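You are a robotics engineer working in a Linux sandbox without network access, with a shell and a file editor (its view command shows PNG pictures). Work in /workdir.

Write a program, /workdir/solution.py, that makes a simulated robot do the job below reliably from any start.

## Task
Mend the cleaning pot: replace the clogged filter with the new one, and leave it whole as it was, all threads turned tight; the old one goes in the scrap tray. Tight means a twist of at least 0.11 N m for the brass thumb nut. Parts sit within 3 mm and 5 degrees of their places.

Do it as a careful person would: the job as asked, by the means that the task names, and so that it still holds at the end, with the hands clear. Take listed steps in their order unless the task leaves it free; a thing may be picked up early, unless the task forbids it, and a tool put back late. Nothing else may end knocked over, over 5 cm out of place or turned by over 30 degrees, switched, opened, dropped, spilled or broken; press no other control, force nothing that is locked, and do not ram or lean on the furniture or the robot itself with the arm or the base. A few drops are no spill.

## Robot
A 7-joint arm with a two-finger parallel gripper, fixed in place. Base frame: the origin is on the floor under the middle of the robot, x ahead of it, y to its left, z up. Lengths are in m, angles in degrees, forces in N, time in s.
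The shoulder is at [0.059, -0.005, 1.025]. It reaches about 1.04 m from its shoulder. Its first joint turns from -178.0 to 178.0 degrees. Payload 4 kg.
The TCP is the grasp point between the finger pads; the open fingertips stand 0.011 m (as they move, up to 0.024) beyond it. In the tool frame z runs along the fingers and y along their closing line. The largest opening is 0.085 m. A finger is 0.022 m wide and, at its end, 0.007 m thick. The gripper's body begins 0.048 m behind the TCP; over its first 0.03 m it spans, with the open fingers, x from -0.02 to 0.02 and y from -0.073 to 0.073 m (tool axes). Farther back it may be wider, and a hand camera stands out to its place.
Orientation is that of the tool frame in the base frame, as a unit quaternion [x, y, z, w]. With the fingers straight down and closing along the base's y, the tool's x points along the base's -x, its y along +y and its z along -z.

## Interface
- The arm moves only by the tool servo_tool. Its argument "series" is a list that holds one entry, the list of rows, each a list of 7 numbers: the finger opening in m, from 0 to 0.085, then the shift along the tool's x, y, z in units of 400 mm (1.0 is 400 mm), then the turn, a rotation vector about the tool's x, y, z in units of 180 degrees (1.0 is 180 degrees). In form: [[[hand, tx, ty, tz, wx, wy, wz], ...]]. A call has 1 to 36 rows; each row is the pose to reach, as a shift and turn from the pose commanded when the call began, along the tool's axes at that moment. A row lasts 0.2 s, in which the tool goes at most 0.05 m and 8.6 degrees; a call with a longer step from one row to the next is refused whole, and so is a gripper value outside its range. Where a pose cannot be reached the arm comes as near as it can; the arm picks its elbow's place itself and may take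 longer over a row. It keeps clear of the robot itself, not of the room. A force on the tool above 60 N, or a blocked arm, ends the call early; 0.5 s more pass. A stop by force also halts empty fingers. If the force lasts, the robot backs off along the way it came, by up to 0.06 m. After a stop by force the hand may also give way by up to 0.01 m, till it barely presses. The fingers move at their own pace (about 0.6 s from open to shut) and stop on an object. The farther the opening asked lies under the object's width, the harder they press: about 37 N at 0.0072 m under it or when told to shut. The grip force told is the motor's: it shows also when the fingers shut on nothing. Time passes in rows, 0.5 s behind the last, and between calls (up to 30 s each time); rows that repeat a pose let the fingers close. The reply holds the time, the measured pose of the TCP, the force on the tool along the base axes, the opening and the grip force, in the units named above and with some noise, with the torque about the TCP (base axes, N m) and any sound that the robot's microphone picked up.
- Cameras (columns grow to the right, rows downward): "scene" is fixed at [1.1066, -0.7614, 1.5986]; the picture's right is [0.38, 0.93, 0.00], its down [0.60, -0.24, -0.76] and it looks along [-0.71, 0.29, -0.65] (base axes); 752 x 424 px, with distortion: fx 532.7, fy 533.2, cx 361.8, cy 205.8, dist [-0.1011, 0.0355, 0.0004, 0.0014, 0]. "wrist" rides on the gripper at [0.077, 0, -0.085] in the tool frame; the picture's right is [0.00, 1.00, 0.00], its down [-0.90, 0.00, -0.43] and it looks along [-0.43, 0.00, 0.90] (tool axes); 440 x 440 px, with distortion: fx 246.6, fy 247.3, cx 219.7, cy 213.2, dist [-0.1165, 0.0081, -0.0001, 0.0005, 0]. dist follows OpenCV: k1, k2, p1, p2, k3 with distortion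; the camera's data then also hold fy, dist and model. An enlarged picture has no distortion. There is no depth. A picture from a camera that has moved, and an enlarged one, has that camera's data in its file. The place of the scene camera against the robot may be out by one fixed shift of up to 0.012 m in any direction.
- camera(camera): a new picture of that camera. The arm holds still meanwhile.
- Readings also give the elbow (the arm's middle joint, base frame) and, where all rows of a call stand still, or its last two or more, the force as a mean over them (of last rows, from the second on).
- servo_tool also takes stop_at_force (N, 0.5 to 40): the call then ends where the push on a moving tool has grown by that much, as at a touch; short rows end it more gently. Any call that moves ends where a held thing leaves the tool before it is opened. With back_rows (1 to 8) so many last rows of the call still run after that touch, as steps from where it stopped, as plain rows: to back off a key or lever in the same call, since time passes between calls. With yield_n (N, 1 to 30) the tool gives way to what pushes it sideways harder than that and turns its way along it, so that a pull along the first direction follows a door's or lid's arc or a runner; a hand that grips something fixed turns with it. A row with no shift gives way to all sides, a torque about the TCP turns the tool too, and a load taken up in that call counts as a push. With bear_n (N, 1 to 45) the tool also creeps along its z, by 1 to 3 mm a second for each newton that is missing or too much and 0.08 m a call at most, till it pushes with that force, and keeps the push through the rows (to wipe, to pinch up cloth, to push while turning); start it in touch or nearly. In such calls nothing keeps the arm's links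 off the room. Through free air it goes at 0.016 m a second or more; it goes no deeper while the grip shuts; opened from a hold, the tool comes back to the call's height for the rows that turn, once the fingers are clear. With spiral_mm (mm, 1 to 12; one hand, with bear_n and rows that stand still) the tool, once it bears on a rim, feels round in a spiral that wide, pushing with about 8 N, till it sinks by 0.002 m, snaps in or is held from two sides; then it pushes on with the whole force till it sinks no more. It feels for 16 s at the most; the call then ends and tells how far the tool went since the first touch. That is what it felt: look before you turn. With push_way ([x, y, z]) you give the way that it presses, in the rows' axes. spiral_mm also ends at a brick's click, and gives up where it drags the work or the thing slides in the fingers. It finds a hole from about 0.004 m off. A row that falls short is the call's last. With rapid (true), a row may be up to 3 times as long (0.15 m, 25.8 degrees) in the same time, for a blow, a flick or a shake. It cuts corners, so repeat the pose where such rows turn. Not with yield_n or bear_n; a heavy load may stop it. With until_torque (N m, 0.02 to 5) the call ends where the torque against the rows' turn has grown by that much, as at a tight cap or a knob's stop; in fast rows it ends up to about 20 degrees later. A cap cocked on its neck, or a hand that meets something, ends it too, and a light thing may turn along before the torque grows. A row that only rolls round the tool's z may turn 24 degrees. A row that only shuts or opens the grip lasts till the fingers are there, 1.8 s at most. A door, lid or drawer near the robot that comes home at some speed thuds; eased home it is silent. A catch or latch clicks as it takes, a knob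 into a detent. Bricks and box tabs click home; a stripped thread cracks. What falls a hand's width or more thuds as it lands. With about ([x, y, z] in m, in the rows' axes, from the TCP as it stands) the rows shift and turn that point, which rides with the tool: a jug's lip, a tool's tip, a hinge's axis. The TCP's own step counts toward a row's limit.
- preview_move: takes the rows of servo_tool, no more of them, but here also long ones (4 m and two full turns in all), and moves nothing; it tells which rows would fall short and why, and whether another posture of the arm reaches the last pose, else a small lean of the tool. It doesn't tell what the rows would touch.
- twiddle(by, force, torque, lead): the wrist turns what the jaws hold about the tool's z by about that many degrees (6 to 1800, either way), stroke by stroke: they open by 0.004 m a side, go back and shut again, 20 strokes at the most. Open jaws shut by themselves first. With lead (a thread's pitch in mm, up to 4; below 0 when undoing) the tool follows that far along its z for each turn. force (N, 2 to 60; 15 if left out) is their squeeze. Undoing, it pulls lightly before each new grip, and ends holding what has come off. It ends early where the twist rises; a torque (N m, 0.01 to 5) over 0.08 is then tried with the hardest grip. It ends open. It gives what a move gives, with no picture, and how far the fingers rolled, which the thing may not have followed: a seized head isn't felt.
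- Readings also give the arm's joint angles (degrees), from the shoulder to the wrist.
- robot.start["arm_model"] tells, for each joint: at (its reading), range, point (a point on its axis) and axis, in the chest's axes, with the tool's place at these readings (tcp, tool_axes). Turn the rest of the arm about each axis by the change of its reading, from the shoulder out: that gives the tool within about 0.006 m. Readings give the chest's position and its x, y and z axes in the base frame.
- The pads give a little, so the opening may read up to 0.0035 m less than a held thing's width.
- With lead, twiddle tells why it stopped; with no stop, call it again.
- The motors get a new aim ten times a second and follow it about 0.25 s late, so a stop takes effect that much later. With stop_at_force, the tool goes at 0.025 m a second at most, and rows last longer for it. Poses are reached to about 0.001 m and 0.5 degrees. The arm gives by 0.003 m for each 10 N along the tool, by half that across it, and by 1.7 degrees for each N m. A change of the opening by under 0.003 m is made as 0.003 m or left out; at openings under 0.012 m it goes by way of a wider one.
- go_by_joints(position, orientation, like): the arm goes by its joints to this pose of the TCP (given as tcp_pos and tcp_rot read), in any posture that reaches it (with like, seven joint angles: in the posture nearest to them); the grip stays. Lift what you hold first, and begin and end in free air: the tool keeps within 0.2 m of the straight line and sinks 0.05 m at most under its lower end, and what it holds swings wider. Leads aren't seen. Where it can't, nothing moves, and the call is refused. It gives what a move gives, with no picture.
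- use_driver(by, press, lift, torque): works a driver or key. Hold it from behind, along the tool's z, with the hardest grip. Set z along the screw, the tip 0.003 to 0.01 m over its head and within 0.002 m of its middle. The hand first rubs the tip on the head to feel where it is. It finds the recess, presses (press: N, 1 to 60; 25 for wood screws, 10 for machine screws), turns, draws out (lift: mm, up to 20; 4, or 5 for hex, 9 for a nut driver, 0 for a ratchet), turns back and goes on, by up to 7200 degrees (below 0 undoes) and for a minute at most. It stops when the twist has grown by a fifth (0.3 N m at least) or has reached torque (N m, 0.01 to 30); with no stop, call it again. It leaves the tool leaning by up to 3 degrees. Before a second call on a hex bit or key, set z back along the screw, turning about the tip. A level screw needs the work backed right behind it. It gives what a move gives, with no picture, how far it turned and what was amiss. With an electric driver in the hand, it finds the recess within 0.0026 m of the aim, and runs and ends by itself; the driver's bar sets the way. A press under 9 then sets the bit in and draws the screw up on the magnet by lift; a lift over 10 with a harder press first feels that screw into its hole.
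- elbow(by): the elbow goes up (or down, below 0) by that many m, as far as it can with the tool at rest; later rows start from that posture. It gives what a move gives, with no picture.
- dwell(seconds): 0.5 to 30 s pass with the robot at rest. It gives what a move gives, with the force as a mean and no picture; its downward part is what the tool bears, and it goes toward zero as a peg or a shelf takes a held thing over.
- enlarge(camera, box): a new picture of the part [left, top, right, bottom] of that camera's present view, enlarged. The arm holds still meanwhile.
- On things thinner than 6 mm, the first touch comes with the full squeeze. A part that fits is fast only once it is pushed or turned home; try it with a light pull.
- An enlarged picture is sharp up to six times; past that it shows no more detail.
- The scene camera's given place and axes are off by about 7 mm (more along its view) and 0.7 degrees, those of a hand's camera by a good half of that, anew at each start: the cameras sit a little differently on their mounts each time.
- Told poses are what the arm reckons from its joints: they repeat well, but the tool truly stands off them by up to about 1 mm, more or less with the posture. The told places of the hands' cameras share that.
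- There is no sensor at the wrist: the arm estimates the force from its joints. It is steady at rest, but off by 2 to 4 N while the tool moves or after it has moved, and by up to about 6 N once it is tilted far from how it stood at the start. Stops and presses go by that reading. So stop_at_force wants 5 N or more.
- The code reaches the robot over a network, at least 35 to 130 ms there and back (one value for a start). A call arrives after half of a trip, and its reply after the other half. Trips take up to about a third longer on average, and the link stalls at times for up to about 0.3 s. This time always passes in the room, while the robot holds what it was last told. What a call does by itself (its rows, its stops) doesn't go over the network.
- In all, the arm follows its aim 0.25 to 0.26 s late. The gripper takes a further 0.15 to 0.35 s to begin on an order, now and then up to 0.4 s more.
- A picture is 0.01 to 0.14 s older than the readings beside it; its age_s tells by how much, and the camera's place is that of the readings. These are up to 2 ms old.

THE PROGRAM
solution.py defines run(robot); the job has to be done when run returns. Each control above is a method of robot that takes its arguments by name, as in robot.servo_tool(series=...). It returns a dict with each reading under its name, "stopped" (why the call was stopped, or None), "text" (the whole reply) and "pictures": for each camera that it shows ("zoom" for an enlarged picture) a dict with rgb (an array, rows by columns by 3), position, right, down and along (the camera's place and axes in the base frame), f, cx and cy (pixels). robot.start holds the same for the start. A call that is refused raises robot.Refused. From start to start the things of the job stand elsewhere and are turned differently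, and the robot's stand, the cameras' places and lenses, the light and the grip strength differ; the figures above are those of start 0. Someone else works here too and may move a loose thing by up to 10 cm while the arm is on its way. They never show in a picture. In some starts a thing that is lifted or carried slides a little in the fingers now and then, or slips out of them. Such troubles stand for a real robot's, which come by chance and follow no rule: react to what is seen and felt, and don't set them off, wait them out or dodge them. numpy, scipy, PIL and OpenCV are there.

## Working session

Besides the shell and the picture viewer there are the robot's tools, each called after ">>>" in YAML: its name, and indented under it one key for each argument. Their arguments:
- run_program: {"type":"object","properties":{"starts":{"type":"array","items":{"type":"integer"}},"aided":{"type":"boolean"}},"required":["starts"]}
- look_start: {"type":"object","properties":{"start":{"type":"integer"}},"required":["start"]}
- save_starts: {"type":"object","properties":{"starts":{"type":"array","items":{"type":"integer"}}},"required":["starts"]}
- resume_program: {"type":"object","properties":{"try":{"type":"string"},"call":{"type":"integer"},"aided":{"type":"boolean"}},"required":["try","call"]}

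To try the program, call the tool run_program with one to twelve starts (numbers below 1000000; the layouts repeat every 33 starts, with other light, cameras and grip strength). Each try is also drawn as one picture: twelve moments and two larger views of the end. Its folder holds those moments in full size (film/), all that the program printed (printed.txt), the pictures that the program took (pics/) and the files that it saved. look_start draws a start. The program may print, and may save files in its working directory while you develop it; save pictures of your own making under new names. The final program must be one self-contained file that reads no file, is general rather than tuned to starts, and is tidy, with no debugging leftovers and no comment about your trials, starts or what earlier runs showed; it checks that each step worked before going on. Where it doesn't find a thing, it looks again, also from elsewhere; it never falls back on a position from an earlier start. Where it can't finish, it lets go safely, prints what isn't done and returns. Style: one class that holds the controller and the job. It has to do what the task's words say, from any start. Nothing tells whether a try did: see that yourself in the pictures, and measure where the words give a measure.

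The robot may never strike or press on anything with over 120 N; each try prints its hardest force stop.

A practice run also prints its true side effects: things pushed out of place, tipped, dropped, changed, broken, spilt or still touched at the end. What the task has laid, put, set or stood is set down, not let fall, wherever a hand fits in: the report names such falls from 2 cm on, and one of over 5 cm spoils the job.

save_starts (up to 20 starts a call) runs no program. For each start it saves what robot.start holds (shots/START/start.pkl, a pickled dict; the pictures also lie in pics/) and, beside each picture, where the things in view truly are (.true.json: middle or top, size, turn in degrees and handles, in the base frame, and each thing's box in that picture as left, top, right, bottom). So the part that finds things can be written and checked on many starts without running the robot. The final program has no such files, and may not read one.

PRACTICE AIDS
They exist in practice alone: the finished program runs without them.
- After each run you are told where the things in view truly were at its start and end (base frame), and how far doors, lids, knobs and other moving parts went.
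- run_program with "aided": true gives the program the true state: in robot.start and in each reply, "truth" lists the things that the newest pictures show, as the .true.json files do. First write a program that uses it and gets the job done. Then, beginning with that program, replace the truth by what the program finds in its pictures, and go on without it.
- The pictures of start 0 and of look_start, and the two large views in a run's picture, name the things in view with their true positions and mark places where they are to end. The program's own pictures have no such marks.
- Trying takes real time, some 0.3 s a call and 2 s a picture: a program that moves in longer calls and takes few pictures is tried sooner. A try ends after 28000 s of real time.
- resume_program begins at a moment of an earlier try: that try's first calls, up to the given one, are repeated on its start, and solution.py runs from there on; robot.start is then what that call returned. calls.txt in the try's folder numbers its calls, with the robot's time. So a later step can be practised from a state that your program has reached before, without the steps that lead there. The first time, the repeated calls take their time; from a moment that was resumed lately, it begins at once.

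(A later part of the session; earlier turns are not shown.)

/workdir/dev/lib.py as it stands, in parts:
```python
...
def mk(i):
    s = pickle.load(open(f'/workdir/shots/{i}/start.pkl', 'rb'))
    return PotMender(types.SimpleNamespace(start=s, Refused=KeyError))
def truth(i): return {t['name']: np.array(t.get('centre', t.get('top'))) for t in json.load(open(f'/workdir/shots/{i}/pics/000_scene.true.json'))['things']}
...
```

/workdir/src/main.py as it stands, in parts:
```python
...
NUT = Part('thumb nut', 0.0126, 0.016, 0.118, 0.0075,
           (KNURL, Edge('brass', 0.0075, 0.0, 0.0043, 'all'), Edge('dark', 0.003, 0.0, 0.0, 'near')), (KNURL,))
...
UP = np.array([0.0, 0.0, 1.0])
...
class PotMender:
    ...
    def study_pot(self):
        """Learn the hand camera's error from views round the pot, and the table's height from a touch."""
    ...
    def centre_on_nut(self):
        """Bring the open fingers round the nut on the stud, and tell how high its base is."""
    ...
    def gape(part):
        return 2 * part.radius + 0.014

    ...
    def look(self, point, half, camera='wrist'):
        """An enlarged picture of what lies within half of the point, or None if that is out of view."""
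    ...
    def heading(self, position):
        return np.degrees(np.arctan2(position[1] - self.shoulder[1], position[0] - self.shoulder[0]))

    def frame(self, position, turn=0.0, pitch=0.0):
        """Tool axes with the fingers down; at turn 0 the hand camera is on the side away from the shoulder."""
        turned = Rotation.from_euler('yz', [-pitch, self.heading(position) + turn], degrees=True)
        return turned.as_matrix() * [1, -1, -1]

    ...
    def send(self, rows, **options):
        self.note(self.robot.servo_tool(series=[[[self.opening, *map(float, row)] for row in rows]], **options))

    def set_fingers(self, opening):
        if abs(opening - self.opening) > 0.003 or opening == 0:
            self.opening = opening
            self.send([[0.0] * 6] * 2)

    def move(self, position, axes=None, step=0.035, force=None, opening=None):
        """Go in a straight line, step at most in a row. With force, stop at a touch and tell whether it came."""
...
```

View /workdir/pics/s.png

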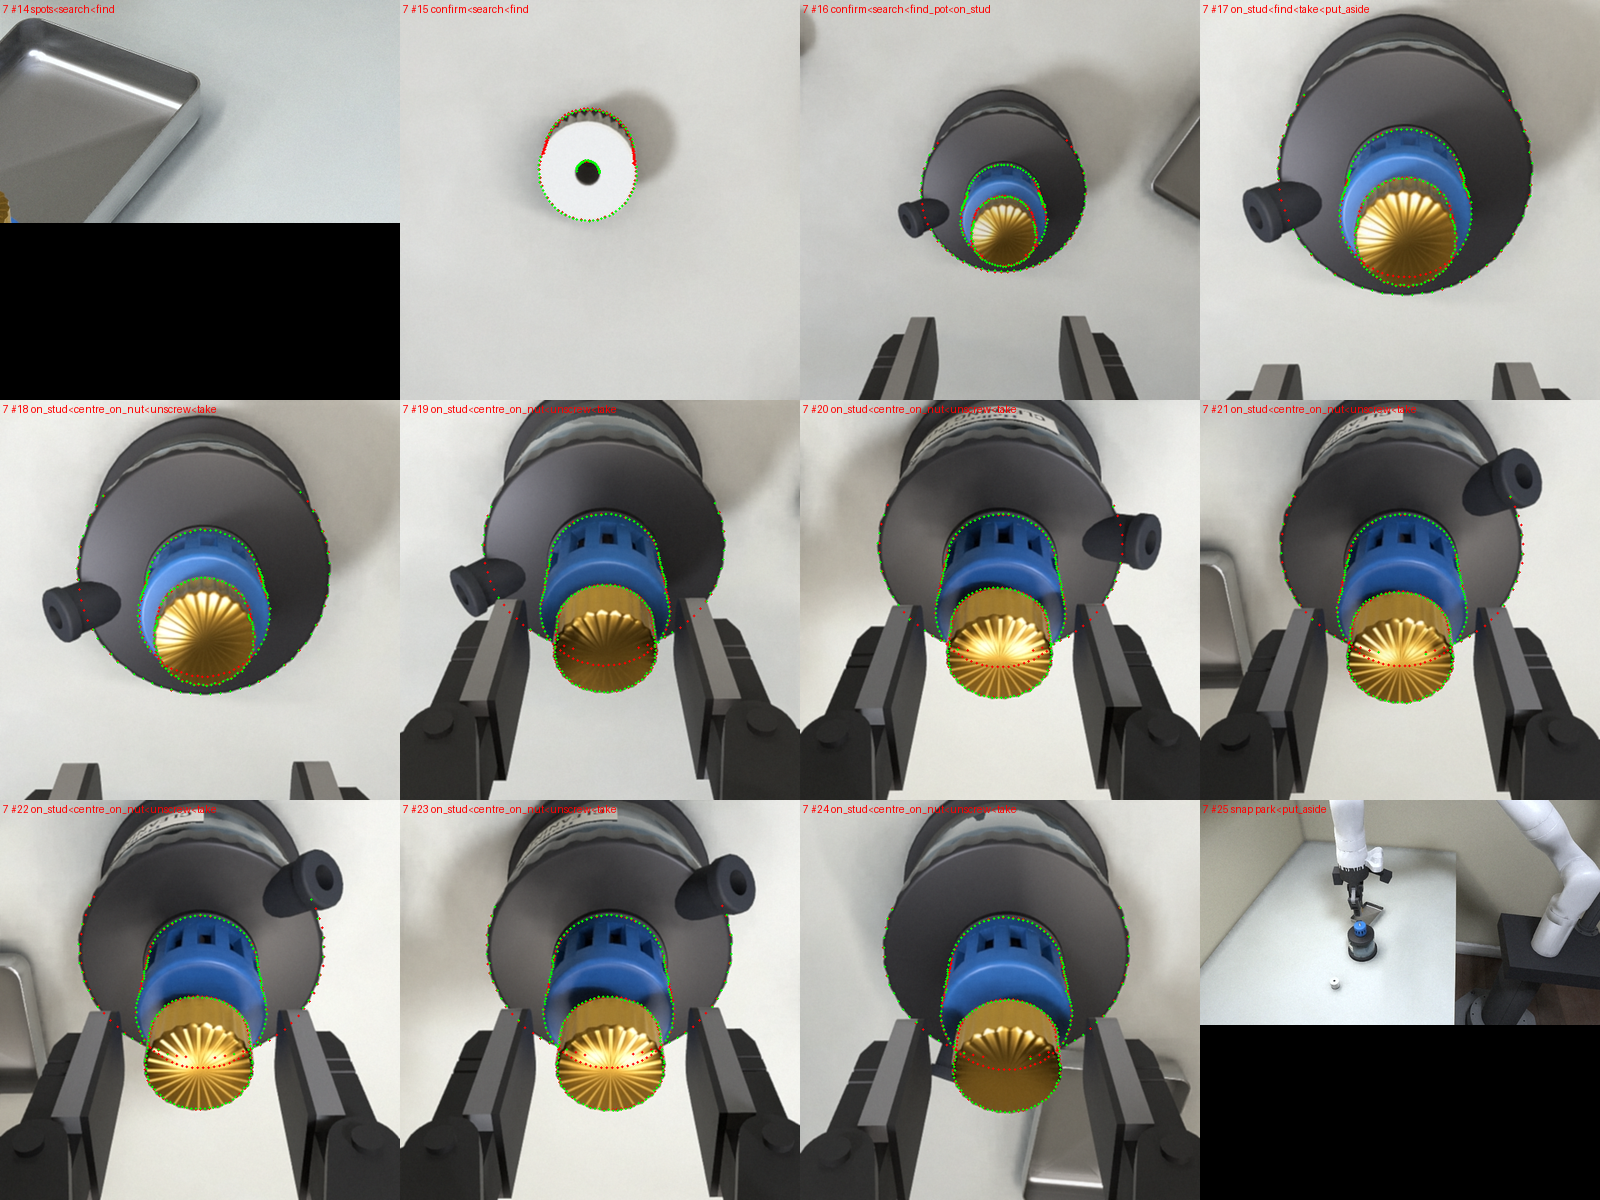

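```bash
cd /workdir && for r in 007_start0 008_start0 013_start1; do echo "=== $r"; cat runs/$r/printed.txt | cut -c1-300 | head -70; done; sed -n '/^def run/,$p' runs/013_start1/solution.py
```

```text
=== 007_start0
== tw | clock: 177.3 | tcp_pos: [0.3317, -0.6402, 0.8926] | tcp_rot: [0.699, 0.716, 0.003, 0.003] | force: [2.8, -0.9, -0.4] | mean force: [2.84, -0.87, -0.46] | ft_torque: [0.12, 0.46, 0.06] | opening: 0.0392 | grip_force: 0.1 | joint angles: [-69.6, 65.1, -11.7, 25.7, 10.2, 89.4, 155.9] | fingers 
      cleaning pot [0.335, -0.637, 0.803] -129.0 0 [0.74, 0.867]
      new filter [0.464, -0.644, 0.753] -75.0 0 [0.74, 0.766]
      blue filter guard [0.333, -0.64, 0.843] -129.0 0 [0.828, 0.858]
      brass thumb nut [0.333, -0.64, 0.871] -91.0 0 [0.863, 0.879]
      scrap tray [0.171, -0.611, 0.749] 172.0 0 [0.74, 0.758]
== tw | clock: 213.2 | tcp_pos: [0.3319, -0.6401, 0.8984] | tcp_rot: [0.7, 0.714, 0.004, 0.003] | force: [0.7, 0.2, -1.1] | ft_torque: [-0.08, 0.22, -0.01] | opening: 0.0259 | grip_force: 36.6 | joint angles: [-69.5, 65.2, -11.7, 24.6, 10.1, 90.6, 155.8] | fingers rolled: -360.0 | strokes: 3 | stopp
      cleaning pot [0.335, -0.637, 0.803] -129.0 0 [0.74, 0.867]
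      new filter [0.464, -0.644, 0.753] -75.0 0 [0.74, 0.766]
      blue filter guard [0.333, -0.64, 0.843] -129.0 0 [0.828, 0.858]
      brass thumb nut [0.333, -0.641, 0.877] -96.0 0 [0.869, 0.885]
      scrap tray [0.171, -0.611, 0.749] 172.0 0 [0.74, 0.758]
=== 008_start0
== lift | clock: 214.5 | tcp_pos: [0.3315, -0.6402, 0.9288] | tcp_rot: [0.7, 0.714, 0.002, 0.004] | force: [1.1, -0.5, -1.8] | ft_torque: [-0.09, 0.21, -0.15] | opening: 0.0029 | grip_force: 0.0 | joint angles: [-68.9, 65.6, -11.5, 18.0, 10.0, 96.5, 156.4] | stopped in row 5: the held thing left the
Traceback (most recent call last):
  File "solution.py", line 65, in run
    b.zoom(b.p - [0,0,0.02], 0.035)
    ~~~~~~^^^^^^^^^^^^^^^^^^^^^^^^^
  File "solution.py", line 46, in zoom
    R = s.R; w = s.robot.start['pictures']['wrist']
                 ~~~~~~~~~~~~~~~~~~~~~~~~~^^^^^^^^^
KeyError: 'wrist'
=== 013_start1
def run(robot):
    import sys; o = sys.stdout; sys.stdout = open('log.txt', 'w', buffering=1)
    try: job(robot)
    finally: sys.stdout = o
def job(robot):
    b = B(robot)
    T = {t['name']: t for t in robot.start['truth']}
    ax = np.array(T['brass thumb nut']['centre'][:2])
    y = b.heading(ax) + 180
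    b.move([*ax, 0.935], y, hand=0.045, hold=2)
    def step(d, n=1, hold=0):
        p0 = b.p; R0 = b.R
        rows = [[b.hand, *(b.R.T @ np.array(d) * 1e-3 * k / n / 0.4), 0, 0, 0] for k in range(1, n + 1)]
        b.note(robot.servo_tool(series=[[[float(x) for x in r] for r in rows + rows[-1:] * hold]]))
        print('step', d, ((b.p - p0) * 1000).round(1), Rot.from_matrix(b.R @ R0.T).as_rotvec(degrees=True).round(2), b.r['clock'])
    step([0,0,0]); step([0,0,0],1,4)
    for d in ([0.3,0,0],[-0.3,0,0],[0,0.3,0],[0,-0.3,0]):
        for k in range(5): step(d)
    for k in range(3): step([0,0,-4],2)
    for d in ([0.4,0,-2],[-0.4,0,-2],[0,0.4,-2],[0,-0.4,-2]):
        for k in range(2): step(d,2)
    b.move([*ax, 0.8845], y, step=0.01); b.fine([*ax, 0.8845], y); b.show('at')
    for tq in (0.1, 0.15, 0.2, 0.25, 0.3, 0.4, 0.6, 1.0):
        b.note(robot.twiddle(by=25, lead=1.0, force=15, torque=tq)); b.show('tw %.2f' % tq)
        b.things(b.zoom('tw', [*ax, 0.865], 0.035), ('nut', 'pot', 'guard'))
    b.grip(0.0); b.show('grip')
    for F in (10, 20, 30):
        b.note(robot.servo_tool(series=[[[0.0,0,0,0,0,0,0]]*5], bear_n=F)); b.show('bear')
        b.roll(20, bear_n=F); b.show('roll %d' % F)
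        b.things(b.zoom('tw', [*ax, 0.865], 0.035), ('nut', 'pot', 'guard'))
```

```bash
cd /workdir && cat > dev/exp1.py <<'EOF'

def tr(m):
    m.look(m.pot + 0.11 * UP, 0.055)
    T = {t['name']: t for t in m.robot.truth}
    n, p = T['brass thumb nut'], T['cleaning pot']
    s = m.state
    return 'tcp', m.position * 1000, 'j7', s['joint angles'][6], 'F', s.get('mean force'), 'Tz', s['ft_torque'][2], 'o', s['opening'], s['grip_force'], 'nut', n['centre'][2], n['yaw'], n['tilt'], 'pot', p['centre'][2], p['yaw'], p['tilt']
def roll(m, by, lift=0.0, rate=20, **k):
    n = int(np.ceil(abs(by) / rate))
    m.send([[0, 0, -lift * j / n / 0.4, 0, 0, by * j / n / 180] for j in range(1, n + 1)], **k)
def job(m):
    m.study_pot()
    m.centre_on_nut()
    for k in range(11):
        m.move(m.position, m.frame(m.position, -90))
        h = m.centre_on_nut()
        m.set_fingers(0.021)
        roll(m, -180, 0.0005)
        m.p('stroke', k, 'gap %.2f' % ((h - NUT.seat) * 1000), *tr(m))
        m.set_fingers(m.gape(NUT))
    m.move(m.position, m.frame(m.position, -150))
    h = m.centre_on_nut(); m.p('gap', h - NUT.seat)
    m.set_fingers(0.021)
    m.p('grip', *tr(m))
    for k in range(15):
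        roll(m, -20); m.p('step', k, *tr(m))
    m.set_fingers(m.gape(NUT)); m.p('open', *tr(m))
    m.move(m.position, m.frame(m.position, -150))
    h = m.centre_on_nut(); m.p('gap', h - NUT.seat)
    m.set_fingers(0.021)
    m.p('grip', *tr(m))
    for k in range(6):
        roll(m, -20); m.p('step', k, *tr(m))
    for k in range(6):
        m.move(m.position + 0.001 * UP); m.p('lift', k, *tr(m))
    for k in range(4):
        roll(m, -20); m.p('step', k, *tr(m))
EOF
cat src/main.py dev/tail.py dev/exp1.py > solution.py
```

```text
(no output)
```

>>> run_program:
  starts: [2,7,28]
  aided: true

```text
start 2: the program ran to its end; ended at 322 s after 253 calls; force stops 0; side effects: filter nut is still touched; picture: runs/016_start2/film.png
truly, at the start (base frame, m): cleaning pot middle [0.374, -0.55, 0.803], turned -175.0 degrees; new filter middle [0.378, -0.633, 0.753], turned -79.0 degrees; blue filter guard middle [0.371, -0.55, 0.843], turned -175.0 degrees; brass thumb nut middle [0.371, -0.55, 0.866], turned -175.0 degrees; scrap tray top [0.093, -0.604, 0.744], turned 169.0 degrees
truly, at the end (base frame, m): cleaning pot middle [0.376, -0.55, 0.803], turned -173.0 degrees; new filter middle [0.378, -0.633, 0.753], turned -79.0 degrees; blue filter guard middle [0.372, -0.55, 0.843], turned -173.0 degrees; brass thumb nut middle [0.371, -0.55, 0.879], turned 154.0 degrees; clogged filter middle [0.372, -0.551, 0.841], turned -173.0 degrees; scrap tray top [0.093, -0.604, 0.744], turned 169.0 degrees; scrap tray middle [0.093, -0.604, 0.749], turned 169.0 degrees

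start 7: the program ran to its end; ended at 307 s after 262 calls; force stops 0; side effects: filter nut is still touched; picture: runs/016_start7/film.png
truly, at the start (base frame, m): cleaning pot middle [0.174, -0.594, 0.803], turned -159.0 degrees; new filter middle [0.317, -0.643, 0.753], turned -70.0 degrees; blue filter guard middle [0.17, -0.596, 0.843], turned -159.0 degrees; brass thumb nut middle [0.17, -0.596, 0.866], turned -159.0 degrees; clogged filter middle [0.17, -0.596, 0.841], turned -159.0 degrees; scrap tray top [0.01, -0.62, 0.744], turned 161.0 degrees
truly, at the end (base frame, m): cleaning pot middle [0.174, -0.594, 0.803], turned -158.0 degrees; new filter middle [0.317, -0.643, 0.753], turned -70.0 degrees; blue filter guard middle [0.171, -0.595, 0.843], turned -158.0 degrees; brass thumb nut middle [0.172, -0.595, 0.877], turned 166.0 degrees; clogged filter middle [0.171, -0.595, 0.841], turned -158.0 degrees; scrap tray top [0.01, -0.62, 0.744], turned 161.0 degrees; scrap tray middle [0.01, -0.62, 0.749], turned 161.0 degrees

start 28: the program ran to its end; ended at 319 s after 256 calls; force stops 0; side effects: filter nut is still touched; picture: runs/016_start28/film.png
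truly, at the start (base frame, m): cleaning pot middle [0.391, -0.568, 0.803], turned 172.0 degrees; new filter middle [0.522, -0.644, 0.753], turned -122.0 degrees; blue filter guard middle [0.388, -0.568, 0.843], turned 172.0 degrees; brass thumb nut middle [0.388, -0.568, 0.866], turned 172.0 degrees; clogged filter middle [0.388, -0.568, 0.841], turned 172.0 degrees; scrap tray top [0.221, -0.597, 0.744], turned 177.0 degrees; scrap tray middle [0.221, -0.597, 0.749], turned 177.0 degrees
truly, at the end (base frame, m): cleaning pot middle [0.391, -0.568, 0.803], turned 172.0 degrees; new filter middle [0.522, -0.644, 0.753], turned -122.0 degrees; blue filter guard middle [0.388, -0.568, 0.843], turned 172.0 degrees; brass thumb nut middle [0.388, -0.567, 0.877], turned 125.0 degrees; clogged filter middle [0.388, -0.568, 0.841], turned 172.0 degrees; scrap tray top [0.221, -0.597, 0.744], turned 177.0 degrees; scrap tray middle [0.221, -0.597, 0.749], turned 177.0 degrees
```

```bash
cd /workdir && for s in 2 7 28; do echo == $s; grep -E "stroke|step|grip|open|gap|lift| stop" runs/016_start$s/log.txt | cut -c1-170; done
```

```text
== 2
  29.2   stop move<study_pot<job<run [0.3705, -0.5496, 0.8979] [-2.2, 2.8, 1.5] stopped in row 14: the force on the tool changed by as much  []
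  58.4 stroke 0 gap -0.21 tcp [ 371.  -550.6  884.3] j7 67.8 F [-3.22, -0.48, 0.94] Tz -0.05 o 0.026 22.7 nut 0.866 6.0 0 pot 0.803 -174.0 0
  76.3 stroke 1 gap 0.42 tcp [ 371.6 -550.3  885.7] j7 64.9 F [-2.17, 2.77, 3.17] Tz -0.06 o 0.026 26.7 nut 0.867 -174.0 0 pot 0.803 -174.0 0
  91.7 stroke 2 gap 0.80 tcp [ 371.5 -550.3  885.8] j7 63.2 F [-5.18, 0.76, 1.18] Tz -0.03 o 0.026 26.3 nut 0.867 6.0 0 pot 0.803 -174.0 0
 107.1 stroke 3 gap 1.39 tcp [ 371.4 -550.2  886.7] j7 62.3 F [-4.42, 1.61, 0.26] Tz -0.14 o 0.026 26.1 nut 0.868 -173.0 0 pot 0.804 -174.0 0
 124.1 stroke 4 gap 1.86 tcp [ 371.3 -551.   887.4] j7 62.8 F [-3.37, -0.07, 2.48] Tz -0.05 o 0.026 26.4 nut 0.868 8.0 0 pot 0.803 -173.0 0
 142.0 stroke 5 gap 2.37 tcp [ 371.2 -550.7  886.8] j7 62.0 F [-2.83, -2.01, 1.87] Tz 0.01 o 0.026 25.7 nut 0.869 -171.0 0 pot 0.804 -173.0 0
 158.5 stroke 6 gap 2.96 tcp [ 371.7 -550.6  888.1] j7 62.1 F [-2.97, 0.8, -0.17] Tz -0.06 o 0.026 23.5 nut 0.869 10.0 0 pot 0.803 -173.0 0
 174.0 stroke 7 gap 3.30 tcp [ 371.5 -550.9  888.1] j7 61.7 F [-6.39, 2.0, 1.29] Tz -0.14 o 0.0256 26.2 nut 0.87 -169.0 0 pot 0.804 -173.0 0
 189.1 stroke 8 gap 3.82 tcp [ 371.5 -551.   888.5] j7 61.2 F [-4.43, 1.09, 0.83] Tz 0.07 o 0.0256 22.9 nut 0.87 12.0 0 pot 0.803 -173.0 0
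 204.4 stroke 9 gap 4.41 tcp [ 371.7 -550.9  889.6] j7 61.1 F [-4.98, 1.49, 2.53] Tz -0.08 o 0.0256 22.9 nut 0.871 -167.0 0 pot 0.804 -173.0 0
 220.3 stroke 10 gap 4.82 tcp [ 372.  -550.8  890.1] j7 60.5 F [-4.65, 1.77, 1.83] Tz -0.11 o 0.0256 22.8 nut 0.872 13.0 0 pot 0.804 -173.0 0
 231.0 gap 0.005460599511770692
 233.7 grip tcp [ 372.6 -550.8  890.3] j7 -169.3 F [-2.5, 2.07, 1.89] Tz 0.06 o 0.0256 23.4 nut 0.871 14.0 0 pot 0.803 -173.0 0
 235.9 step 0 tcp [ 372.6 -550.5  890.4] j7 -152.0 F [-2.79, 2.28, 2.18] Tz -0.05 o 0.0256 22.9 nut 0.872 34.0 0 pot 0.803 -173.0 0
 238.1 step 1 tcp [ 372.6 -550.3  890.5] j7 -133.5 F [-2.42, 2.76, 1.07] Tz 0.03 o 0.0256 22.9 nut 0.872 54.0 0 pot 0.803 -173.0 0
 240.3 step 2 tcp [ 372.6 -550.2  890.5] j7 -115.2 F [-2.27, 3.52, 1.3] Tz -0.05 o 0.0256 23.4 nut 0.872 74.0 0 pot 0.803 -173.0 0
 242.5 step 3 tcp [ 372.4 -550.   890.6] j7 -96.6 F [-3.48, 1.73, 1.42] Tz 0.02 o 0.0256 23.5 nut 0.872 94.0 0 pot 0.803 -173.0 0
 244.7 step 4 tcp [ 372.3 -549.9  890.6] j7 -77.9 F [-2.13, 2.52, 1.77] Tz 0.0 o 0.0256 23.4 nut 0.872 114.0 0 pot 0.803 -173.0 0
 247.1 step 5 tcp [ 372.1 -549.9  890.7] j7 -59.0 F [-3.15, 2.29, 0.53] Tz -0.04 o 0.0256 23.1 nut 0.872 134.0 0 pot 0.803 -173.0 0
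 249.3 step 6 tcp [ 371.9 -550.   890.4] j7 -39.8 F [-2.64, 2.09, 1.97] Tz -0.05 o 0.0256 23.2 nut 0.872 154.0 0 pot 0.803 -173.0 0
 251.6 step 7 tcp [ 371.7 -550.1  890.5] j7 -20.1 F [-3.95, 2.6, 2.4] Tz -0.03 o 0.0256 23.1 nut 0.872 174.0 0 pot 0.803 -173.0 0
 253.8 step 8 tcp [ 372.1 -550.4  890.6] j7 -1.0 F [-4.34, 0.16, 4.19] Tz -0.01 o 0.0256 23.4 nut 0.872 -166.0 0 pot 0.803 -173.0 0
 256.0 step 9 tcp [ 372.  -550.3  890.6] j7 18.8 F [-2.25, 0.17, 4.01] Tz -0.05 o 0.0256 23.4 nut 0.872 -146.0 0 pot 0.803 -173.0 0
 258.2 step 10 tcp [ 372.  -550.9  890.9] j7 38.1 F [-2.35, 2.15, 5.23] Tz -0.06 o 0.0256 23.6 nut 0.872 -126.0 0 pot 0.803 -173.0 0
 260.4 step 11 tcp [ 372.  -551.   890.9] j7 58.3 F [-4.11, 2.64, 4.76] Tz -0.08 o 0.0256 23.7 nut 0.872 -106.0 0 pot 0.803 -173.0 0
 262.6 step 12 tcp [ 372.2 -551.1  890.9] j7 78.0 F [-2.91, 1.08, 5.93] Tz 0.04 o 0.0256 23.5 nut 0.872 -86.0 0 pot 0.803 -173.0 0
 264.8 step 13 tcp [ 372.3 -551.1  890.9] j7 97.8 F [-2.54, 3.05, 5.61] Tz 0.02 o 0.0256 22.7 nut 0.872 -66.0 0 pot 0.803 -173.0 0
 267.0 step 14 tcp [ 372.5 -551.1  890.9] j7 117.9 F [-1.62, 1.25, 4.79] Tz 0.06 o 0.0256 23.4 nut 0.872 -46.0 0 pot 0.803 -173.0 0
 269.7 open tcp [ 372.8 -550.8  890.2] j7 117.8 F [-1.02, 1.62, 1.81] Tz 0.01 o 0.0389 0.0 nut 0.872 -46.0 0 pot 0.803 -173.0 0
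 283.9 gap 0.0061713017320442765
 286.4 grip tcp [ 371.9 -550.2  890. ] j7 -175.3 F [-2.13, 2.96, 0.29] Tz 0.06 o 0.0256 23.8 nut 0.872 -46.0 0 pot 0.803 -173.0 0
 288.6 step 0 tcp [ 371.9 -550.3  890.5] j7 -156.3 F [-1.19, 1.59, 1.77] Tz -0.03 o 0.0256 23.9 nut 0.873 -26.0 0 pot 0.803 -173.0 0
 290.9 step 1 tcp [ 371.7 -550.4  891. ] j7 -137.4 F [-2.19, 0.78, 1.02] Tz 0.04 o 0.0256 23.4 nut 0.873 -6.0 0 pot 0.803 -173.0 0
 293.0 step 2 tcp [ 371.6 -550.8  890.2] j7 -118.6 F [-2.77, 1.44, 1.26] Tz -0.06 o 0.0256 23.4 nut 0.873 14.0 0 pot 0.803 -173.0 0
 295.2 step 3 tcp [ 371.7 -550.9  890.3] j7 -99.6 F [-0.98, -0.33, 1.5] Tz 0.01 o 0.0256 22.9 nut 0.873 34.0 0 pot 0.803 -173.0 0
 297.6 step 4 tcp [ 371.9 -551.   890.2] j7 -80.4 F [-2.81, 0.05, 2.9] Tz -0.07 o 0.0256 23.3 nut 0.873 54.0 0 pot 0.803 -173.0 0
 299.7 step 5 tcp [ 371.8 -551.   891.1] j7 -60.6 F [-1.64, -0.96, 0.89] Tz -0.01 o 0.0256 23.6 nut 0.873 74.0 1 pot 0.803 -173.0 0
 301.8 lift 0 tcp [ 371.8 -551.   891.6] j7 -60.6 F [-1.6, -1.03, 0.88] Tz -0.01 o 0.0256 23.8 nut 0.874 74.0 1 pot 0.803 -173.0 0
 303.9 lift 1 tcp [ 372.1 -550.   892.8] j7 -60.6 F [-2.17, 0.06, 0.0] Tz -0.08 o 0.0256 23.7 nut 0.875 74.0 1 pot 0.803 -173.0 0
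 306.0 lift 2 tcp [ 372.1 -550.4  893.8] j7 -60.5 F [-2.7, 1.82, 0.15] Tz -0.07 o 0.0256 23.6 nut 0.876 74.0 1 pot 0.803 -173.0 0
 308.0 lift 3 tcp [ 371.9 -550.2  894.6] j7 -60.5 F [-2.35, 1.75, -0.11] Tz -0.02 o 0.0256 23.8 nut 0.877 74.0 1 pot 0.803 -173.0 0
 310.1 lift 4 tcp [ 372.  -550.1  895.3] j7 -60.4 F [-2.09, 2.02, -0.22] Tz -0.01 o 0.0256 23.1 nut 0.877 74.0 1 pot 0.803 -173.0 0
 312.1 lift 5 tcp [ 372.  -550.1  896.4] j7 -60.4 F [-2.18, 2.51, -0.26] Tz -0.11 o 0.0256 23.0 nut 0.878 74.0 1 pot 0.803 -173.0 0
 314.5 step 0 tcp [ 372.1 -549.8  896.4] j7 -40.9 F [-1.08, 1.47, 0.83] Tz 0.05 o 0.0256 23.6 nut 0.878 94.0 1 pot 0.803 -173.0 0
 316.9 step 1 tcp [ 371.8 -550.2  896.6] j7 -21.5 F [-1.69, 1.25, 0.92] Tz 0.0 o 0.0256 23.5 nut 0.878 114.0 1 pot 0.803 -173.0 0
 319.1 step 2 tcp [ 371.7 -550.2  896.5] j7 -1.5 F [-1.17, 1.98, 1.04] Tz 0.01 o 0.0256 23.7 nut 0.878 134.0 1 pot 0.803 -173.0 0
 321.3 step 3 tcp [ 371.7 -550.3  896.7] j7 18.0 F [-2.98, 2.67, 1.2] Tz 0.05 o 0.0256 23.1 nut 0.879 154.0 1 pot 0.803 -173.0 0
== 7
  27.8   stop move<study_pot<job<run [0.1714, -0.5962, 0.8976] [-0.4, 0.5, -0.2] stopped in row 14: the force on the tool changed by as much  []
  54.3 stroke 0 gap -0.04 tcp [ 170.4 -595.9  885.2] j7 61.0 F [-1.93, -2.59, -1.14] Tz 0.03 o 0.0257 24.3 nut 0.866 23.0 0 pot 0.804 -159.0 0
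  70.9 stroke 1 gap 0.57 tcp [ 170.8 -595.5  885.9] j7 59.7 F [-1.34, -1.45, -1.11] Tz -0.14 o 0.0257 24.6 nut 0.867 -156.0 0 pot 0.803 -159.0 0
  85.5 stroke 2 gap 0.76 tcp [ 170.8 -595.7  886.2] j7 58.1 F [-2.66, -0.79, -1.3] Tz -0.02 o 0.0257 25.0 nut 0.867 25.0 0 pot 0.803 -159.0 0
 102.3 stroke 3 gap 1.45 tcp [ 169.9 -595.7  886. ] j7 57.7 F [-3.63, 1.23, -0.46] Tz -0.16 o 0.0257 25.4 nut 0.868 -155.0 0 pot 0.804 -159.0 0
 116.9 stroke 4 gap 1.86 tcp [ 170.1 -595.8  886.4] j7 57.1 F [-2.79, 2.01, -0.8] Tz -0.03 o 0.0257 25.3 nut 0.868 25.0 0 pot 0.803 -159.0 0
 132.3 stroke 5 gap 2.57 tcp [ 171.  -595.6  887.5] j7 56.8 F [-3.02, 0.93, -0.94] Tz 0.08 o 0.0257 24.2 nut 0.869 -155.0 0 pot 0.804 -159.0 0
 149.4 stroke 6 gap 2.92 tcp [ 170.4 -595.9  887.8] j7 56.6 F [-2.86, 1.48, -1.15] Tz -0.06 o 0.0257 25.1 nut 0.869 26.0 0 pot 0.803 -159.0 0
 164.7 stroke 7 gap 3.56 tcp [ 171.4 -595.5  888.3] j7 55.7 F [-2.55, 0.44, 0.1] Tz 0.01 o 0.0257 25.4 nut 0.87 -154.0 0 pot 0.804 -159.0 0
 181.4 stroke 8 gap 3.96 tcp [ 170.6 -595.9  888.8] j7 56.0 F [-3.35, -0.03, -1.06] Tz 0.11 o 0.0257 25.6 nut 0.87 26.0 0 pot 0.804 -158.0 0
 198.1 stroke 9 gap 4.53 tcp [ 170.6 -595.7  889.3] j7 55.3 F [-2.86, 1.41, -0.9] Tz -0.03 o 0.0257 25.7 nut 0.871 -155.0 0 pot 0.804 -158.0 0
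 215.6 stroke 10 gap 5.09 tcp [ 171.1 -595.6  890.7] j7 55.4 F [-2.0, -2.2, -0.71] Tz -0.01 o 0.0257 25.2 nut 0.871 26.0 0 pot 0.804 -158.0 0
 226.5 gap 0.005561997290378096
 228.7 grip tcp [ 171.7 -595.9  889.8] j7 -172.3 F [0.09, -0.25, -0.29] Tz -0.08 o 0.0257 24.7 nut 0.871 26.0 0 pot 0.803 -158.0 0
 230.7 step 0 tcp [ 171.7 -595.8  889.8] j7 -154.1 F [-0.95, 0.08, -1.3] Tz -0.12 o 0.0257 25.1 nut 0.872 46.0 0 pot 0.803 -158.0 0
 232.7 step 1 tcp [ 171.9 -595.7  889.9] j7 -137.7 F [-0.63, 2.11, -0.28] Tz 0.03 o 0.0257 25.6 nut 0.872 66.0 0 pot 0.803 -158.0 0
 234.7 step 2 tcp [ 171.8 -595.6  890. ] j7 -121.0 F [-0.46, 0.51, -1.25] Tz 0.02 o 0.0257 24.8 nut 0.872 86.0 0 pot 0.803 -158.0 0
 236.6 step 3 tcp [ 171.8 -595.6  890. ] j7 -102.5 F [-0.5, 0.82, -0.78] Tz 0.19 o 0.0257 25.3 nut 0.872 106.0 0 pot 0.803 -158.0 0
 238.6 step 4 tcp [ 171.8 -595.5  890.1] j7 -83.7 F [-0.63, 1.52, -1.2] Tz 0.17 o 0.0257 25.1 nut 0.872 126.0 0 pot 0.803 -158.0 0
 240.6 step 5 tcp [ 171.8 -595.4  890.1] j7 -64.7 F [-0.41, 1.35, -1.65] Tz -0.04 o 0.0257 24.5 nut 0.872 146.0 0 pot 0.803 -158.0 0
 242.6 step 6 tcp [ 171.7 -595.4  890.2] j7 -45.6 F [-0.29, -0.11, -1.29] Tz 0.29 o 0.0257 25.3 nut 0.872 166.0 0 pot 0.803 -158.0 0
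 244.6 step 7 tcp [ 171.3 -595.4  890.3] j7 -26.1 F [-0.51, 0.35, 1.95] Tz -0.08 o 0.0257 25.2 nut 0.872 -174.0 0 pot 0.803 -158.0 0
 246.6 step 8 tcp [ 171.4 -595.7  890.3] j7 -6.7 F [0.77, 0.12, 1.3] Tz -0.11 o 0.0257 24.6 nut 0.872 -154.0 0 pot 0.803 -158.0 0
 248.6 step 9 tcp [ 171.2 -595.9  890.3] j7 12.9 F [-1.73, 0.42, 2.46] Tz -0.04 o 0.0257 25.0 nut 0.872 -134.0 0 pot 0.803 -158.0 0
 250.7 step 10 tcp [ 171.5 -595.9  890.3] j7 33.0 F [-0.47, 0.66, 1.42] Tz -0.09 o 0.0257 24.6 nut 0.872 -114.0 0 pot 0.803 -158.0 0
 252.7 step 11 tcp [ 171.3 -595.3  890.3] j7 52.3 F [-0.41, -1.39, 2.52] Tz 0.12 o 0.0257 25.0 nut 0.872 -94.0 0 pot 0.803 -158.0 0
 254.7 step 12 tcp [ 171.5 -595.5  890.3] j7 72.8 F [-1.66, -0.14, 1.46] Tz 0.0 o 0.0257 24.8 nut 0.872 -74.0 0 pot 0.803 -158.0 0
 256.8 step 13 tcp [ 171.6 -595.8  890.3] j7 92.6 F [-0.84, 0.55, 1.74] Tz 0.13 o 0.0257 25.1 nut 0.872 -54.0 0 pot 0.803 -158.0 0
 258.8 step 14 tcp [ 171.7 -595.7  890.3] j7 112.6 F [-0.54, -0.17, 2.9] Tz 0.12 o 0.0257 25.1 nut 0.872 -34.0 0 pot 0.803 -158.0 0
 261.2 open tcp [ 172.  -595.5  889.7] j7 112.5 F [-0.09, 0.29, -0.39] Tz 0.0 o 0.0389 0.1 nut 0.872 -34.0 0 pot 0.803 -158.0 0
 273.2 gap 0.005958332028193625
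 275.6 grip tcp [ 171.7 -595.2  891.1] j7 -173.6 F [-0.49, 0.27, -1.55] Tz 0.13 o 0.0257 24.9 nut 0.872 -34.0 0 pot 0.803 -158.0 0
 277.6 step 0 tcp [ 171.7 -595.2  891.1] j7 -155.9 F [0.09, 0.37, -0.72] Tz 0.12 o 0.0257 25.0 nut 0.872 -14.0 0 pot 0.803 -158.0 0
 279.6 step 1 tcp [ 171.7 -595.3  891.1] j7 -138.0 F [-0.86, 0.58, -1.44] Tz -0.01 o 0.0257 25.7 nut 0.872 6.0 0 pot 0.803 -158.0 0
 281.6 step 2 tcp [ 171.8 -595.3  891.1] j7 -121.0 F [-0.81, -0.62, -0.49] Tz -0.13 o 0.0257 24.9 nut 0.872 26.0 0 pot 0.803 -158.0 0
 283.6 step 3 tcp [ 171.8 -595.4  891.1] j7 -102.6 F [-0.67, 0.24, -0.75] Tz 0.08 o 0.0257 25.5 nut 0.872 46.0 0 pot 0.803 -158.0 0
 285.6 step 4 tcp [ 171.7 -595.5  891.1] j7 -83.6 F [0.02, -0.19, -1.1] Tz -0.05 o 0.0257 25.2 nut 0.872 66.0 0 pot 0.803 -158.0 0
 287.6 step 5 tcp [ 171.8 -595.7  891.1] j7 -64.9 F [-0.28, 0.09, -0.8] Tz 0.09 o 0.0257 25.0 nut 0.872 86.0 0 pot 0.803 -158.0 0
 289.4 lift 0 tcp [ 171.8 -595.6  891.5] j7 -64.9 F [-0.13, 0.37, -1.25] Tz 0.12 o 0.0257 25.0 nut 0.872 86.0 0 pot 0.803 -158.0 0
 291.3 lift 1 tcp [ 171.8 -595.6  892.2] j7 -64.9 F [-0.44, 0.16, -1.35] Tz 0.01 o 0.0257 25.3 nut 0.873 86.0 0 pot 0.803 -158.0 0
 293.1 lift 2 tcp [ 171.7 -595.5  893.2] j7 -64.8 F [-0.59, 0.12, -1.95] Tz 0.03 o 0.0257 24.9 nut 0.874 86.0 0 pot 0.803 -158.0 0
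 295.0 lift 3 tcp [ 171.7 -595.5  895.1] j7 -64.8 F [-0.92, 0.28, -2.23] Tz 0.0 o 0.0257 24.8 nut 0.876 86.0 0 pot 0.803 -158.0 0
 296.8 lift 4 tcp [ 171.8 -595.5  895.5] j7 -64.7 F [-0.77, 0.35, -2.69] Tz 0.14 o 0.0257 25.2 nut 0.876 86.0 0 pot 0.803 -158.0 0
 298.7 lift 5 tcp [ 171.7 -595.7  896.5] j7 -64.7 F [-0.78, 0.58, -2.61] Tz 0.07 o 0.0257 25.3 nut 0.877 86.0 0 pot 0.803 -158.0 0
 300.7 step 0 tcp [ 172.  -595.5  896.9] j7 -45.6 F [-0.81, 0.52, -2.33] Tz 0.03 o 0.0257 25.0 nut 0.878 106.0 0 pot 0.803 -158.0 0
 302.7 step 1 tcp [ 171.9 -595.   896.9] j7 -26.2 F [-0.82, -0.1, -0.45] Tz -0.08 o 0.0257 24.7 nut 0.878 126.0 0 pot 0.803 -158.0 0
 304.6 step 2 tcp [ 172.2 -595.8  896.3] j7 -6.4 F [-0.04, 1.28, -1.61] Tz 0.03 o 0.0257 25.2 nut 0.877 146.0 0 pot 0.803 -158.0 0
 306.7 step 3 tcp [ 172.4 -595.8  896. ] j7 13.1 F [-0.45, 0.4, -1.81] Tz 0.05 o 0.0257 24.8 nut 0.877 166.0 0 pot 0.803 -158.0 0
== 28
  28.9   stop move<study_pot<job<run [0.3875, -0.5668, 0.898] [-0.4, 0.4, 0.7] stopped in row 14: the force on the tool changed by as much  []
  55.6 stroke 0 gap -0.15 tcp [ 386.9 -568.   885.9] j7 72.1 F [-1.64, -1.35, 1.33] Tz 0.01 o 0.0255 14.0 nut 0.866 -15.0 0 pot 0.803 172.0 0
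  70.6 stroke 1 gap 0.40 tcp [ 387.3 -567.9  886.3] j7 69.6 F [-3.26, -2.25, 0.18] Tz -0.02 o 0.0255 13.9 nut 0.867 165.0 0 pot 0.803 172.0 0
  88.1 stroke 2 gap 0.85 tcp [ 386.8 -568.2  885.7] j7 68.0 F [-1.59, -0.34, 0.72] Tz -0.05 o 0.0255 14.8 nut 0.867 -15.0 0 pot 0.803 172.0 0
 103.0 stroke 3 gap 1.48 tcp [ 387.1 -568.   886.1] j7 68.3 F [-1.71, -1.42, 0.09] Tz -0.08 o 0.0255 14.8 nut 0.868 165.0 0 pot 0.803 172.0 0
 118.0 stroke 4 gap 1.70 tcp [ 387.2 -568.1  886.6] j7 67.9 F [-1.56, -0.45, 0.18] Tz -0.19 o 0.0255 14.7 nut 0.868 -15.0 0 pot 0.803 172.0 0
 135.4 stroke 5 gap 2.25 tcp [ 387.8 -567.8  888.2] j7 67.2 F [1.92, 1.38, 0.29] Tz -0.08 o 0.0255 14.4 nut 0.869 165.0 0 pot 0.803 172.0 0
 153.0 stroke 6 gap 2.84 tcp [ 387.2 -568.2  887.9] j7 66.7 F [-2.34, -1.17, 1.2] Tz 0.11 o 0.0255 15.0 nut 0.869 -15.0 0 pot 0.803 172.0 0
 170.4 stroke 7 gap 3.34 tcp [ 387.5 -568.2  888.6] j7 66.7 F [-1.76, -2.05, 0.78] Tz -0.08 o 0.0255 14.5 nut 0.87 166.0 0 pot 0.803 172.0 0
 188.0 stroke 8 gap 3.87 tcp [ 386.7 -568.7  889. ] j7 66.9 F [-2.53, -1.25, 0.06] Tz 0.01 o 0.0255 14.4 nut 0.87 -15.0 0 pot 0.804 172.0 0
 203.2 stroke 9 gap 4.42 tcp [ 387.2 -568.2  888.6] j7 66.1 F [-2.51, -1.26, 1.25] Tz -0.15 o 0.0255 14.8 nut 0.871 165.0 0 pot 0.803 172.0 0
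 222.4 stroke 10 gap 4.74 tcp [ 388.  -567.9  889.5] j7 66.1 F [1.51, -0.77, 0.39] Tz -0.08 o 0.0255 14.7 nut 0.871 -14.0 0 pot 0.803 172.0 0
 232.9 gap 0.005314916645743684
 235.8 grip tcp [ 387.6 -567.4  889.4] j7 -166.5 F [-0.29, 0.27, 0.69] Tz -0.1 o 0.0255 14.7 nut 0.871 -14.0 0 pot 0.803 172.0 0
 237.9 step 0 tcp [ 387.6 -567.5  889.4] j7 -148.3 F [-0.52, -0.13, 0.92] Tz -0.04 o 0.0255 14.5 nut 0.871 5.0 0 pot 0.803 172.0 0
 240.1 step 1 tcp [ 387.6 -567.6  889.5] j7 -129.7 F [-0.13, 0.26, 0.15] Tz 0.09 o 0.0255 14.8 nut 0.872 25.0 0 pot 0.803 172.0 0
 242.2 step 2 tcp [ 387.6 -567.8  889.5] j7 -111.1 F [0.36, -0.49, 0.98] Tz -0.09 o 0.0255 14.7 nut 0.872 45.0 0 pot 0.803 172.0 0
 244.4 step 3 tcp [ 387.7 -567.9  889.6] j7 -91.9 F [-1.09, -1.64, 0.06] Tz -0.04 o 0.0255 14.8 nut 0.872 66.0 0 pot 0.803 172.0 0
 246.5 step 4 tcp [ 387.8 -567.9  889.6] j7 -73.3 F [0.26, 0.16, 0.16] Tz -0.04 o 0.0255 14.7 nut 0.872 85.0 0 pot 0.803 172.0 0
 248.7 step 5 tcp [ 387.9 -567.9  889.7] j7 -54.3 F [0.95, 0.26, 0.51] Tz -0.16 o 0.0255 14.7 nut 0.872 105.0 0 pot 0.803 172.0 0
 250.9 step 6 tcp [ 388.  -567.9  889.7] j7 -34.7 F [0.15, 0.87, -0.49] Tz -0.04 o 0.0255 14.0 nut 0.872 126.0 0 pot 0.803 172.0 0
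 253.0 step 7 tcp [ 388.1 -567.9  889.8] j7 -15.7 F [-0.04, -0.33, 0.26] Tz 0.01 o 0.0255 14.7 nut 0.872 145.0 0 pot 0.803 172.0 0
 255.2 step 8 tcp [ 388.1 -567.8  889.8] j7 3.9 F [-0.29, -0.06, 0.27] Tz 0.06 o 0.0255 14.7 nut 0.872 165.0 0 pot 0.803 172.0 0
 257.3 step 9 tcp [ 388.  -567.7  890.1] j7 23.4 F [0.06, -0.7, 0.28] Tz 0.03 o 0.0255 15.0 nut 0.872 -174.0 0 pot 0.803 172.0 0
 259.5 step 10 tcp [ 388.1 -567.9  890.1] j7 43.0 F [0.57, 0.67, 0.49] Tz -0.03 o 0.0255 14.4 nut 0.872 -154.0 0 pot 0.803 172.0 0
 261.6 step 11 tcp [ 388.4 -567.7  890.1] j7 62.7 F [-0.68, -0.48, 0.94] Tz -0.06 o 0.0255 14.3 nut 0.872 -135.0 0 pot 0.803 172.0 0
 263.9 step 12 tcp [ 388.5 -567.4  890.1] j7 82.3 F [-0.25, 1.14, 0.51] Tz -0.06 o 0.0255 14.7 nut 0.872 -115.0 1 pot 0.803 172.0 0
 266.1 step 13 tcp [ 388.3 -567.4  890.1] j7 102.7 F [-0.03, 0.37, -0.14] Tz -0.12 o 0.0255 14.8 nut 0.872 -94.0 1 pot 0.803 172.0 0
 268.4 step 14 tcp [ 388.3 -567.4  890.1] j7 122.4 F [0.61, 0.03, 0.52] Tz 0.01 o 0.0255 14.6 nut 0.872 -74.0 1 pot 0.803 172.0 0
 271.0 open tcp [ 388.3 -567.4  890.1] j7 122.4 F [0.65, 0.0, 0.51] Tz 0.0 o 0.0391 0.1 nut 0.872 -75.0 0 pot 0.803 172.0 0
 282.5 gap 0.006020215944719798
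 285.2 grip tcp [ 387.7 -567.4  890.8] j7 -173.8 F [0.05, 0.53, 0.1] Tz 0.06 o 0.0255 14.5 nut 0.872 -75.0 0 pot 0.803 172.0 0
 287.4 step 0 tcp [ 387.6 -567.4  890.8] j7 -154.6 F [-0.12, -1.04, 1.1] Tz -0.01 o 0.0255 14.7 nut 0.872 -55.0 0 pot 0.803 172.0 0
 289.5 step 1 tcp [ 387.6 -567.4  890.8] j7 -135.4 F [-1.62, -1.91, 0.47] Tz -0.1 o 0.0255 14.7 nut 0.872 -35.0 0 pot 0.803 172.0 0
 291.7 step 2 tcp [ 387.6 -567.6  890.8] j7 -115.8 F [-1.45, -2.29, -0.12] Tz -0.05 o 0.0255 14.7 nut 0.872 -15.0 0 pot 0.803 172.0 0
 293.8 step 3 tcp [ 387.9 -567.7  890.8] j7 -96.2 F [-2.03, -1.4, -0.5] Tz -0.03 o 0.0255 15.3 nut 0.872 5.0 0 pot 0.803 172.0 0
 296.0 step 4 tcp [ 387.8 -567.6  890.8] j7 -76.6 F [-0.97, -3.52, -0.68] Tz -0.01 o 0.0255 15.1 nut 0.872 25.0 0 pot 0.804 172.0 0
 298.1 step 5 tcp [ 387.7 -567.7  890.8] j7 -56.7 F [0.05, -2.53, -0.1] Tz 0.05 o 0.0255 15.1 nut 0.872 45.0 0 pot 0.803 172.0 0
 300.3 lift 0 tcp [ 387.7 -567.7  891.8] j7 -56.8 F [0.29, -0.37, -0.56] Tz 0.06 o 0.0255 14.8 nut 0.873 45.0 0 pot 0.803 172.0 0
 302.3 lift 1 tcp [ 387.8 -568.1  892.5] j7 -56.7 F [0.28, 0.2, -0.63] Tz 0.03 o 0.0255 14.7 nut 0.874 45.0 0 pot 0.803 172.0 0
 304.3 lift 2 tcp [ 387.8 -567.9  893.4] j7 -56.7 F [0.01, 0.18, -0.78] Tz -0.06 o 0.0255 14.7 nut 0.875 45.0 0 pot 0.803 172.0 0
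 306.3 lift 3 tcp [ 387.7 -568.2  894.1] j7 -56.6 F [0.05, 0.03, -0.75] Tz -0.04 o 0.0255 14.5 nut 0.875 45.0 0 pot 0.803 172.0 0
 308.3 lift 4 tcp [ 387.8 -567.9  894.9] j7 -56.6 F [0.48, -0.05, -0.49] Tz -0.05 o 0.0255 15.0 nut 0.876 45.0 0 pot 0.803 172.0 0
 310.3 lift 5 tcp [ 387.9 -567.9  895.8] j7 -56.5 F [0.13, 0.23, -0.58] Tz -0.06 o 0.0255 14.5 nut 0.877 45.0 0 pot 0.803 172.0 0
 312.6 step 0 tcp [ 388.3 -567.5  896.3] j7 -36.4 F [0.32, 0.43, -0.79] Tz -0.18 o 0.0255 14.5 nut 0.877 65.0 0 pot 0.803 172.0 0
 314.8 step 1 tcp [ 388.1 -567.7  895.9] j7 -16.4 F [-0.05, -0.23, -0.08] Tz 0.01 o 0.0255 14.0 nut 0.877 85.0 0 pot 0.803 172.0 0
 316.9 step 2 tcp [ 387.9 -567.4  896.5] j7 3.6 F [0.09, -0.13, -0.71] Tz -0.04 o 0.0255 14.8 nut 0.878 105.0 0 pot 0.803 172.0 0
 319.1 step 3 tcp [ 388.  -567.5  896.1] j7 23.5 F [0.02, 0.51, -0.18] Tz 0.0 o 0.0255 14.7 nut 0.877 125.0 0 pot 0.803 172.0 0
```

```bash
cd /workdir/dev && nproc && cat t3.py && python -c "
from lib import *
m=mk(0); print(m.robot.start['arm_model']['range'])
for i in range(33):
    m=mk(i); T=truth(i); f=lambda n:(np.linalg.norm((T[n]-m.shoulder)[:2]), m.heading(T[n]))
    print(i,'pot %.3f %.0f'%f('brass thumb nut' if 'brass thumb nut' in T else 'cleaning pot'),'new %.3f %.0f'%f('new filter') if 'new filter' in T else '', 'tray %.3f %.0f'%f('scrap tray') if 'scrap tray' in T else '', 'sh z %.3f'%m.shoulder[2])
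"
```

```text
2
from lib import *
ims = []
for i in range(33):
    m = mk(i); T = truth(i); pic = m.lenses['scene']; t0 = time.time(); e = lambda L, k: [int(np.linalg.norm(p[:2] - T[k][:2]) * 1000) if k in T else -1 for p in L]
    P = m.pot_spots(pic); m.pot = m.on_table(T['brass thumb nut'])
    cells = m.grid(m.pot, 0.5); sc = m.tray_score(pic, cells); bare = m.bare(pic, cells); score = sc[0] * m.blur(bare, 0.075, 0.1) ** 0.5 * m.in_range(cells)
    pk = m.peaks(score, 0.3, 2, 0.06); Y = [cells[k] for k in pk]
    m.tray = m.on_table(T.get('scrap tray', [0.15, -0.5])); m.tray_turn = sc[1][pk[0]] if pk else 0
    F = m.part_spots(pic, NEW, m.pot); m.places[NEW] = m.on_table(T['new filter']); m.held = Hold(NUT, 0, 0)
    S = m.parking_spots(pic)
    print(i, 'pot', e(P, 'brass thumb nut'), 'tray', e(Y, 'scrap tray'), [round(float(score[k]), 2) for k in pk], 'fil', e(F, 'new filter'), 'park', len(S), S and S[0][:2], '%.1fs' % (time.time() - t0))
    im = np.dstack([m.plan(pic, pic['rgb'][..., k].copy(), cells, 0)[0] for k in range(3)]); im[bare, 0] //= 2
    for k, s in enumerate(S): cv2.circle(im, tuple(((s[:2] - cells[0, 0]) / CELL).astype(int).tolist()), 6 if k else 10, (255, 0, 0), -1)
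    ims.append(im[::-1].copy())
sheet(ims, 7, 280)
[[-175.0, 175.0], [-126.0, 126.0], [-175.0, 175.0], [2.0, 145.0], [-175.0, 175.0], [-117.0, 117.0], [-175.0, 175.0]]
0 pot 0.696 -67 new 0.760 -58 tray 0.621 -80 sh z 1.025
1 pot 0.495 -63 new 0.596 -55 tray 0.498 -83 sh z 1.025
2 pot 0.632 -60 new 0.708 -63 tray 0.605 -87 sh z 1.025
3 pot 0.377 -76 new 0.594 -65 tray 0.529 -94 sh z 1.025
4 pot 0.696 -72 new 0.663 -62 tray 0.587 -89 sh z 1.025
5 pot 0.656 -82 new 0.701 -66 tray 0.640 -94 sh z 1.025
6 pot 0.589 -68 new 0.752 -61 tray 0.599 -84 sh z 1.025
7 pot 0.606 -80 new 0.692 -68 tray 0.622 -95 sh z 1.025
8 pot 0.684 -70 new 0.677 -57 tray 0.561 -82 sh z 1.025
9 pot 0.672 -67 new 0.680 -55 tray 0.514 -79 sh z 1.025
10 pot 0.520 -59 new 0.657 -63 tray 0.543 -90 sh z 1.025
11 pot 0.630 -73 new 0.613 -60 tray 0.537 -90 sh z 1.025
12 pot 0.430 -76 new 0.621 -64 tray 0.495 -95 sh z 1.025
13 pot 0.581 -67 new 0.628 -59 tray 0.503 -89 sh z 1.025
14 pot 0.604 -67 new 0.671 -58 tray 0.558 -81 sh z 1.025
15 pot 0.600 -56 new 0.714 -63 tray 0.598 -88 sh z 1.025
16 pot 0.513 -74 new 0.653 -61 tray 0.582 -89 sh z 1.025
17 pot 0.599 -65 new 0.720 -64 tray 0.656 -89 sh z 1.025
18 pot 0.695 -79 new 0.695 -63 tray 0.638 -90 sh z 1.025
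19 pot 0.577 -72 new 0.671 -56 tray 0.528 -84 sh z 1.025
20 pot 0.675 -59 new 0.759 -65 tray 0.656 -88 sh z 1.025
21 pot 0.590 -60 new 0.761 -52 tray 0.589 -75 sh z 1.025
22 pot 0.673 -70 new 0.742 -59 tray 0.594 -85 sh z 1.025
23 pot 0.642 -67 new 0.767 -58  sh z 1.025
24 pot 0.543 -65 new 0.657 -56 tray 0.494 -84 sh z 1.025
25 pot 0.696 -64 new 0.603 -51 tray 0.450 -83 sh z 1.025
26 pot 0.646 -68 new 0.662 -55 tray 0.529 -83 sh z 1.025
27 pot 0.646 -63 new 0.618 -50 tray 0.473 -75 sh z 1.025
28 pot 0.656 -60 new 0.793 -54 tray 0.618 -75 sh z 1.025
29 pot 0.693 -71 new 0.696 -52 tray 0.511 -76 sh z 1.025
30 pot 0.500 -67 new 0.639 -57 tray 0.541 -84 sh z 1.025
31 pot 0.569 -67 new 0.650 -57 tray 0.523 -83 sh z 1.025
32 pot 0.637 -68 new 0.748 -69 tray 0.645 -93 sh z 1.025
```

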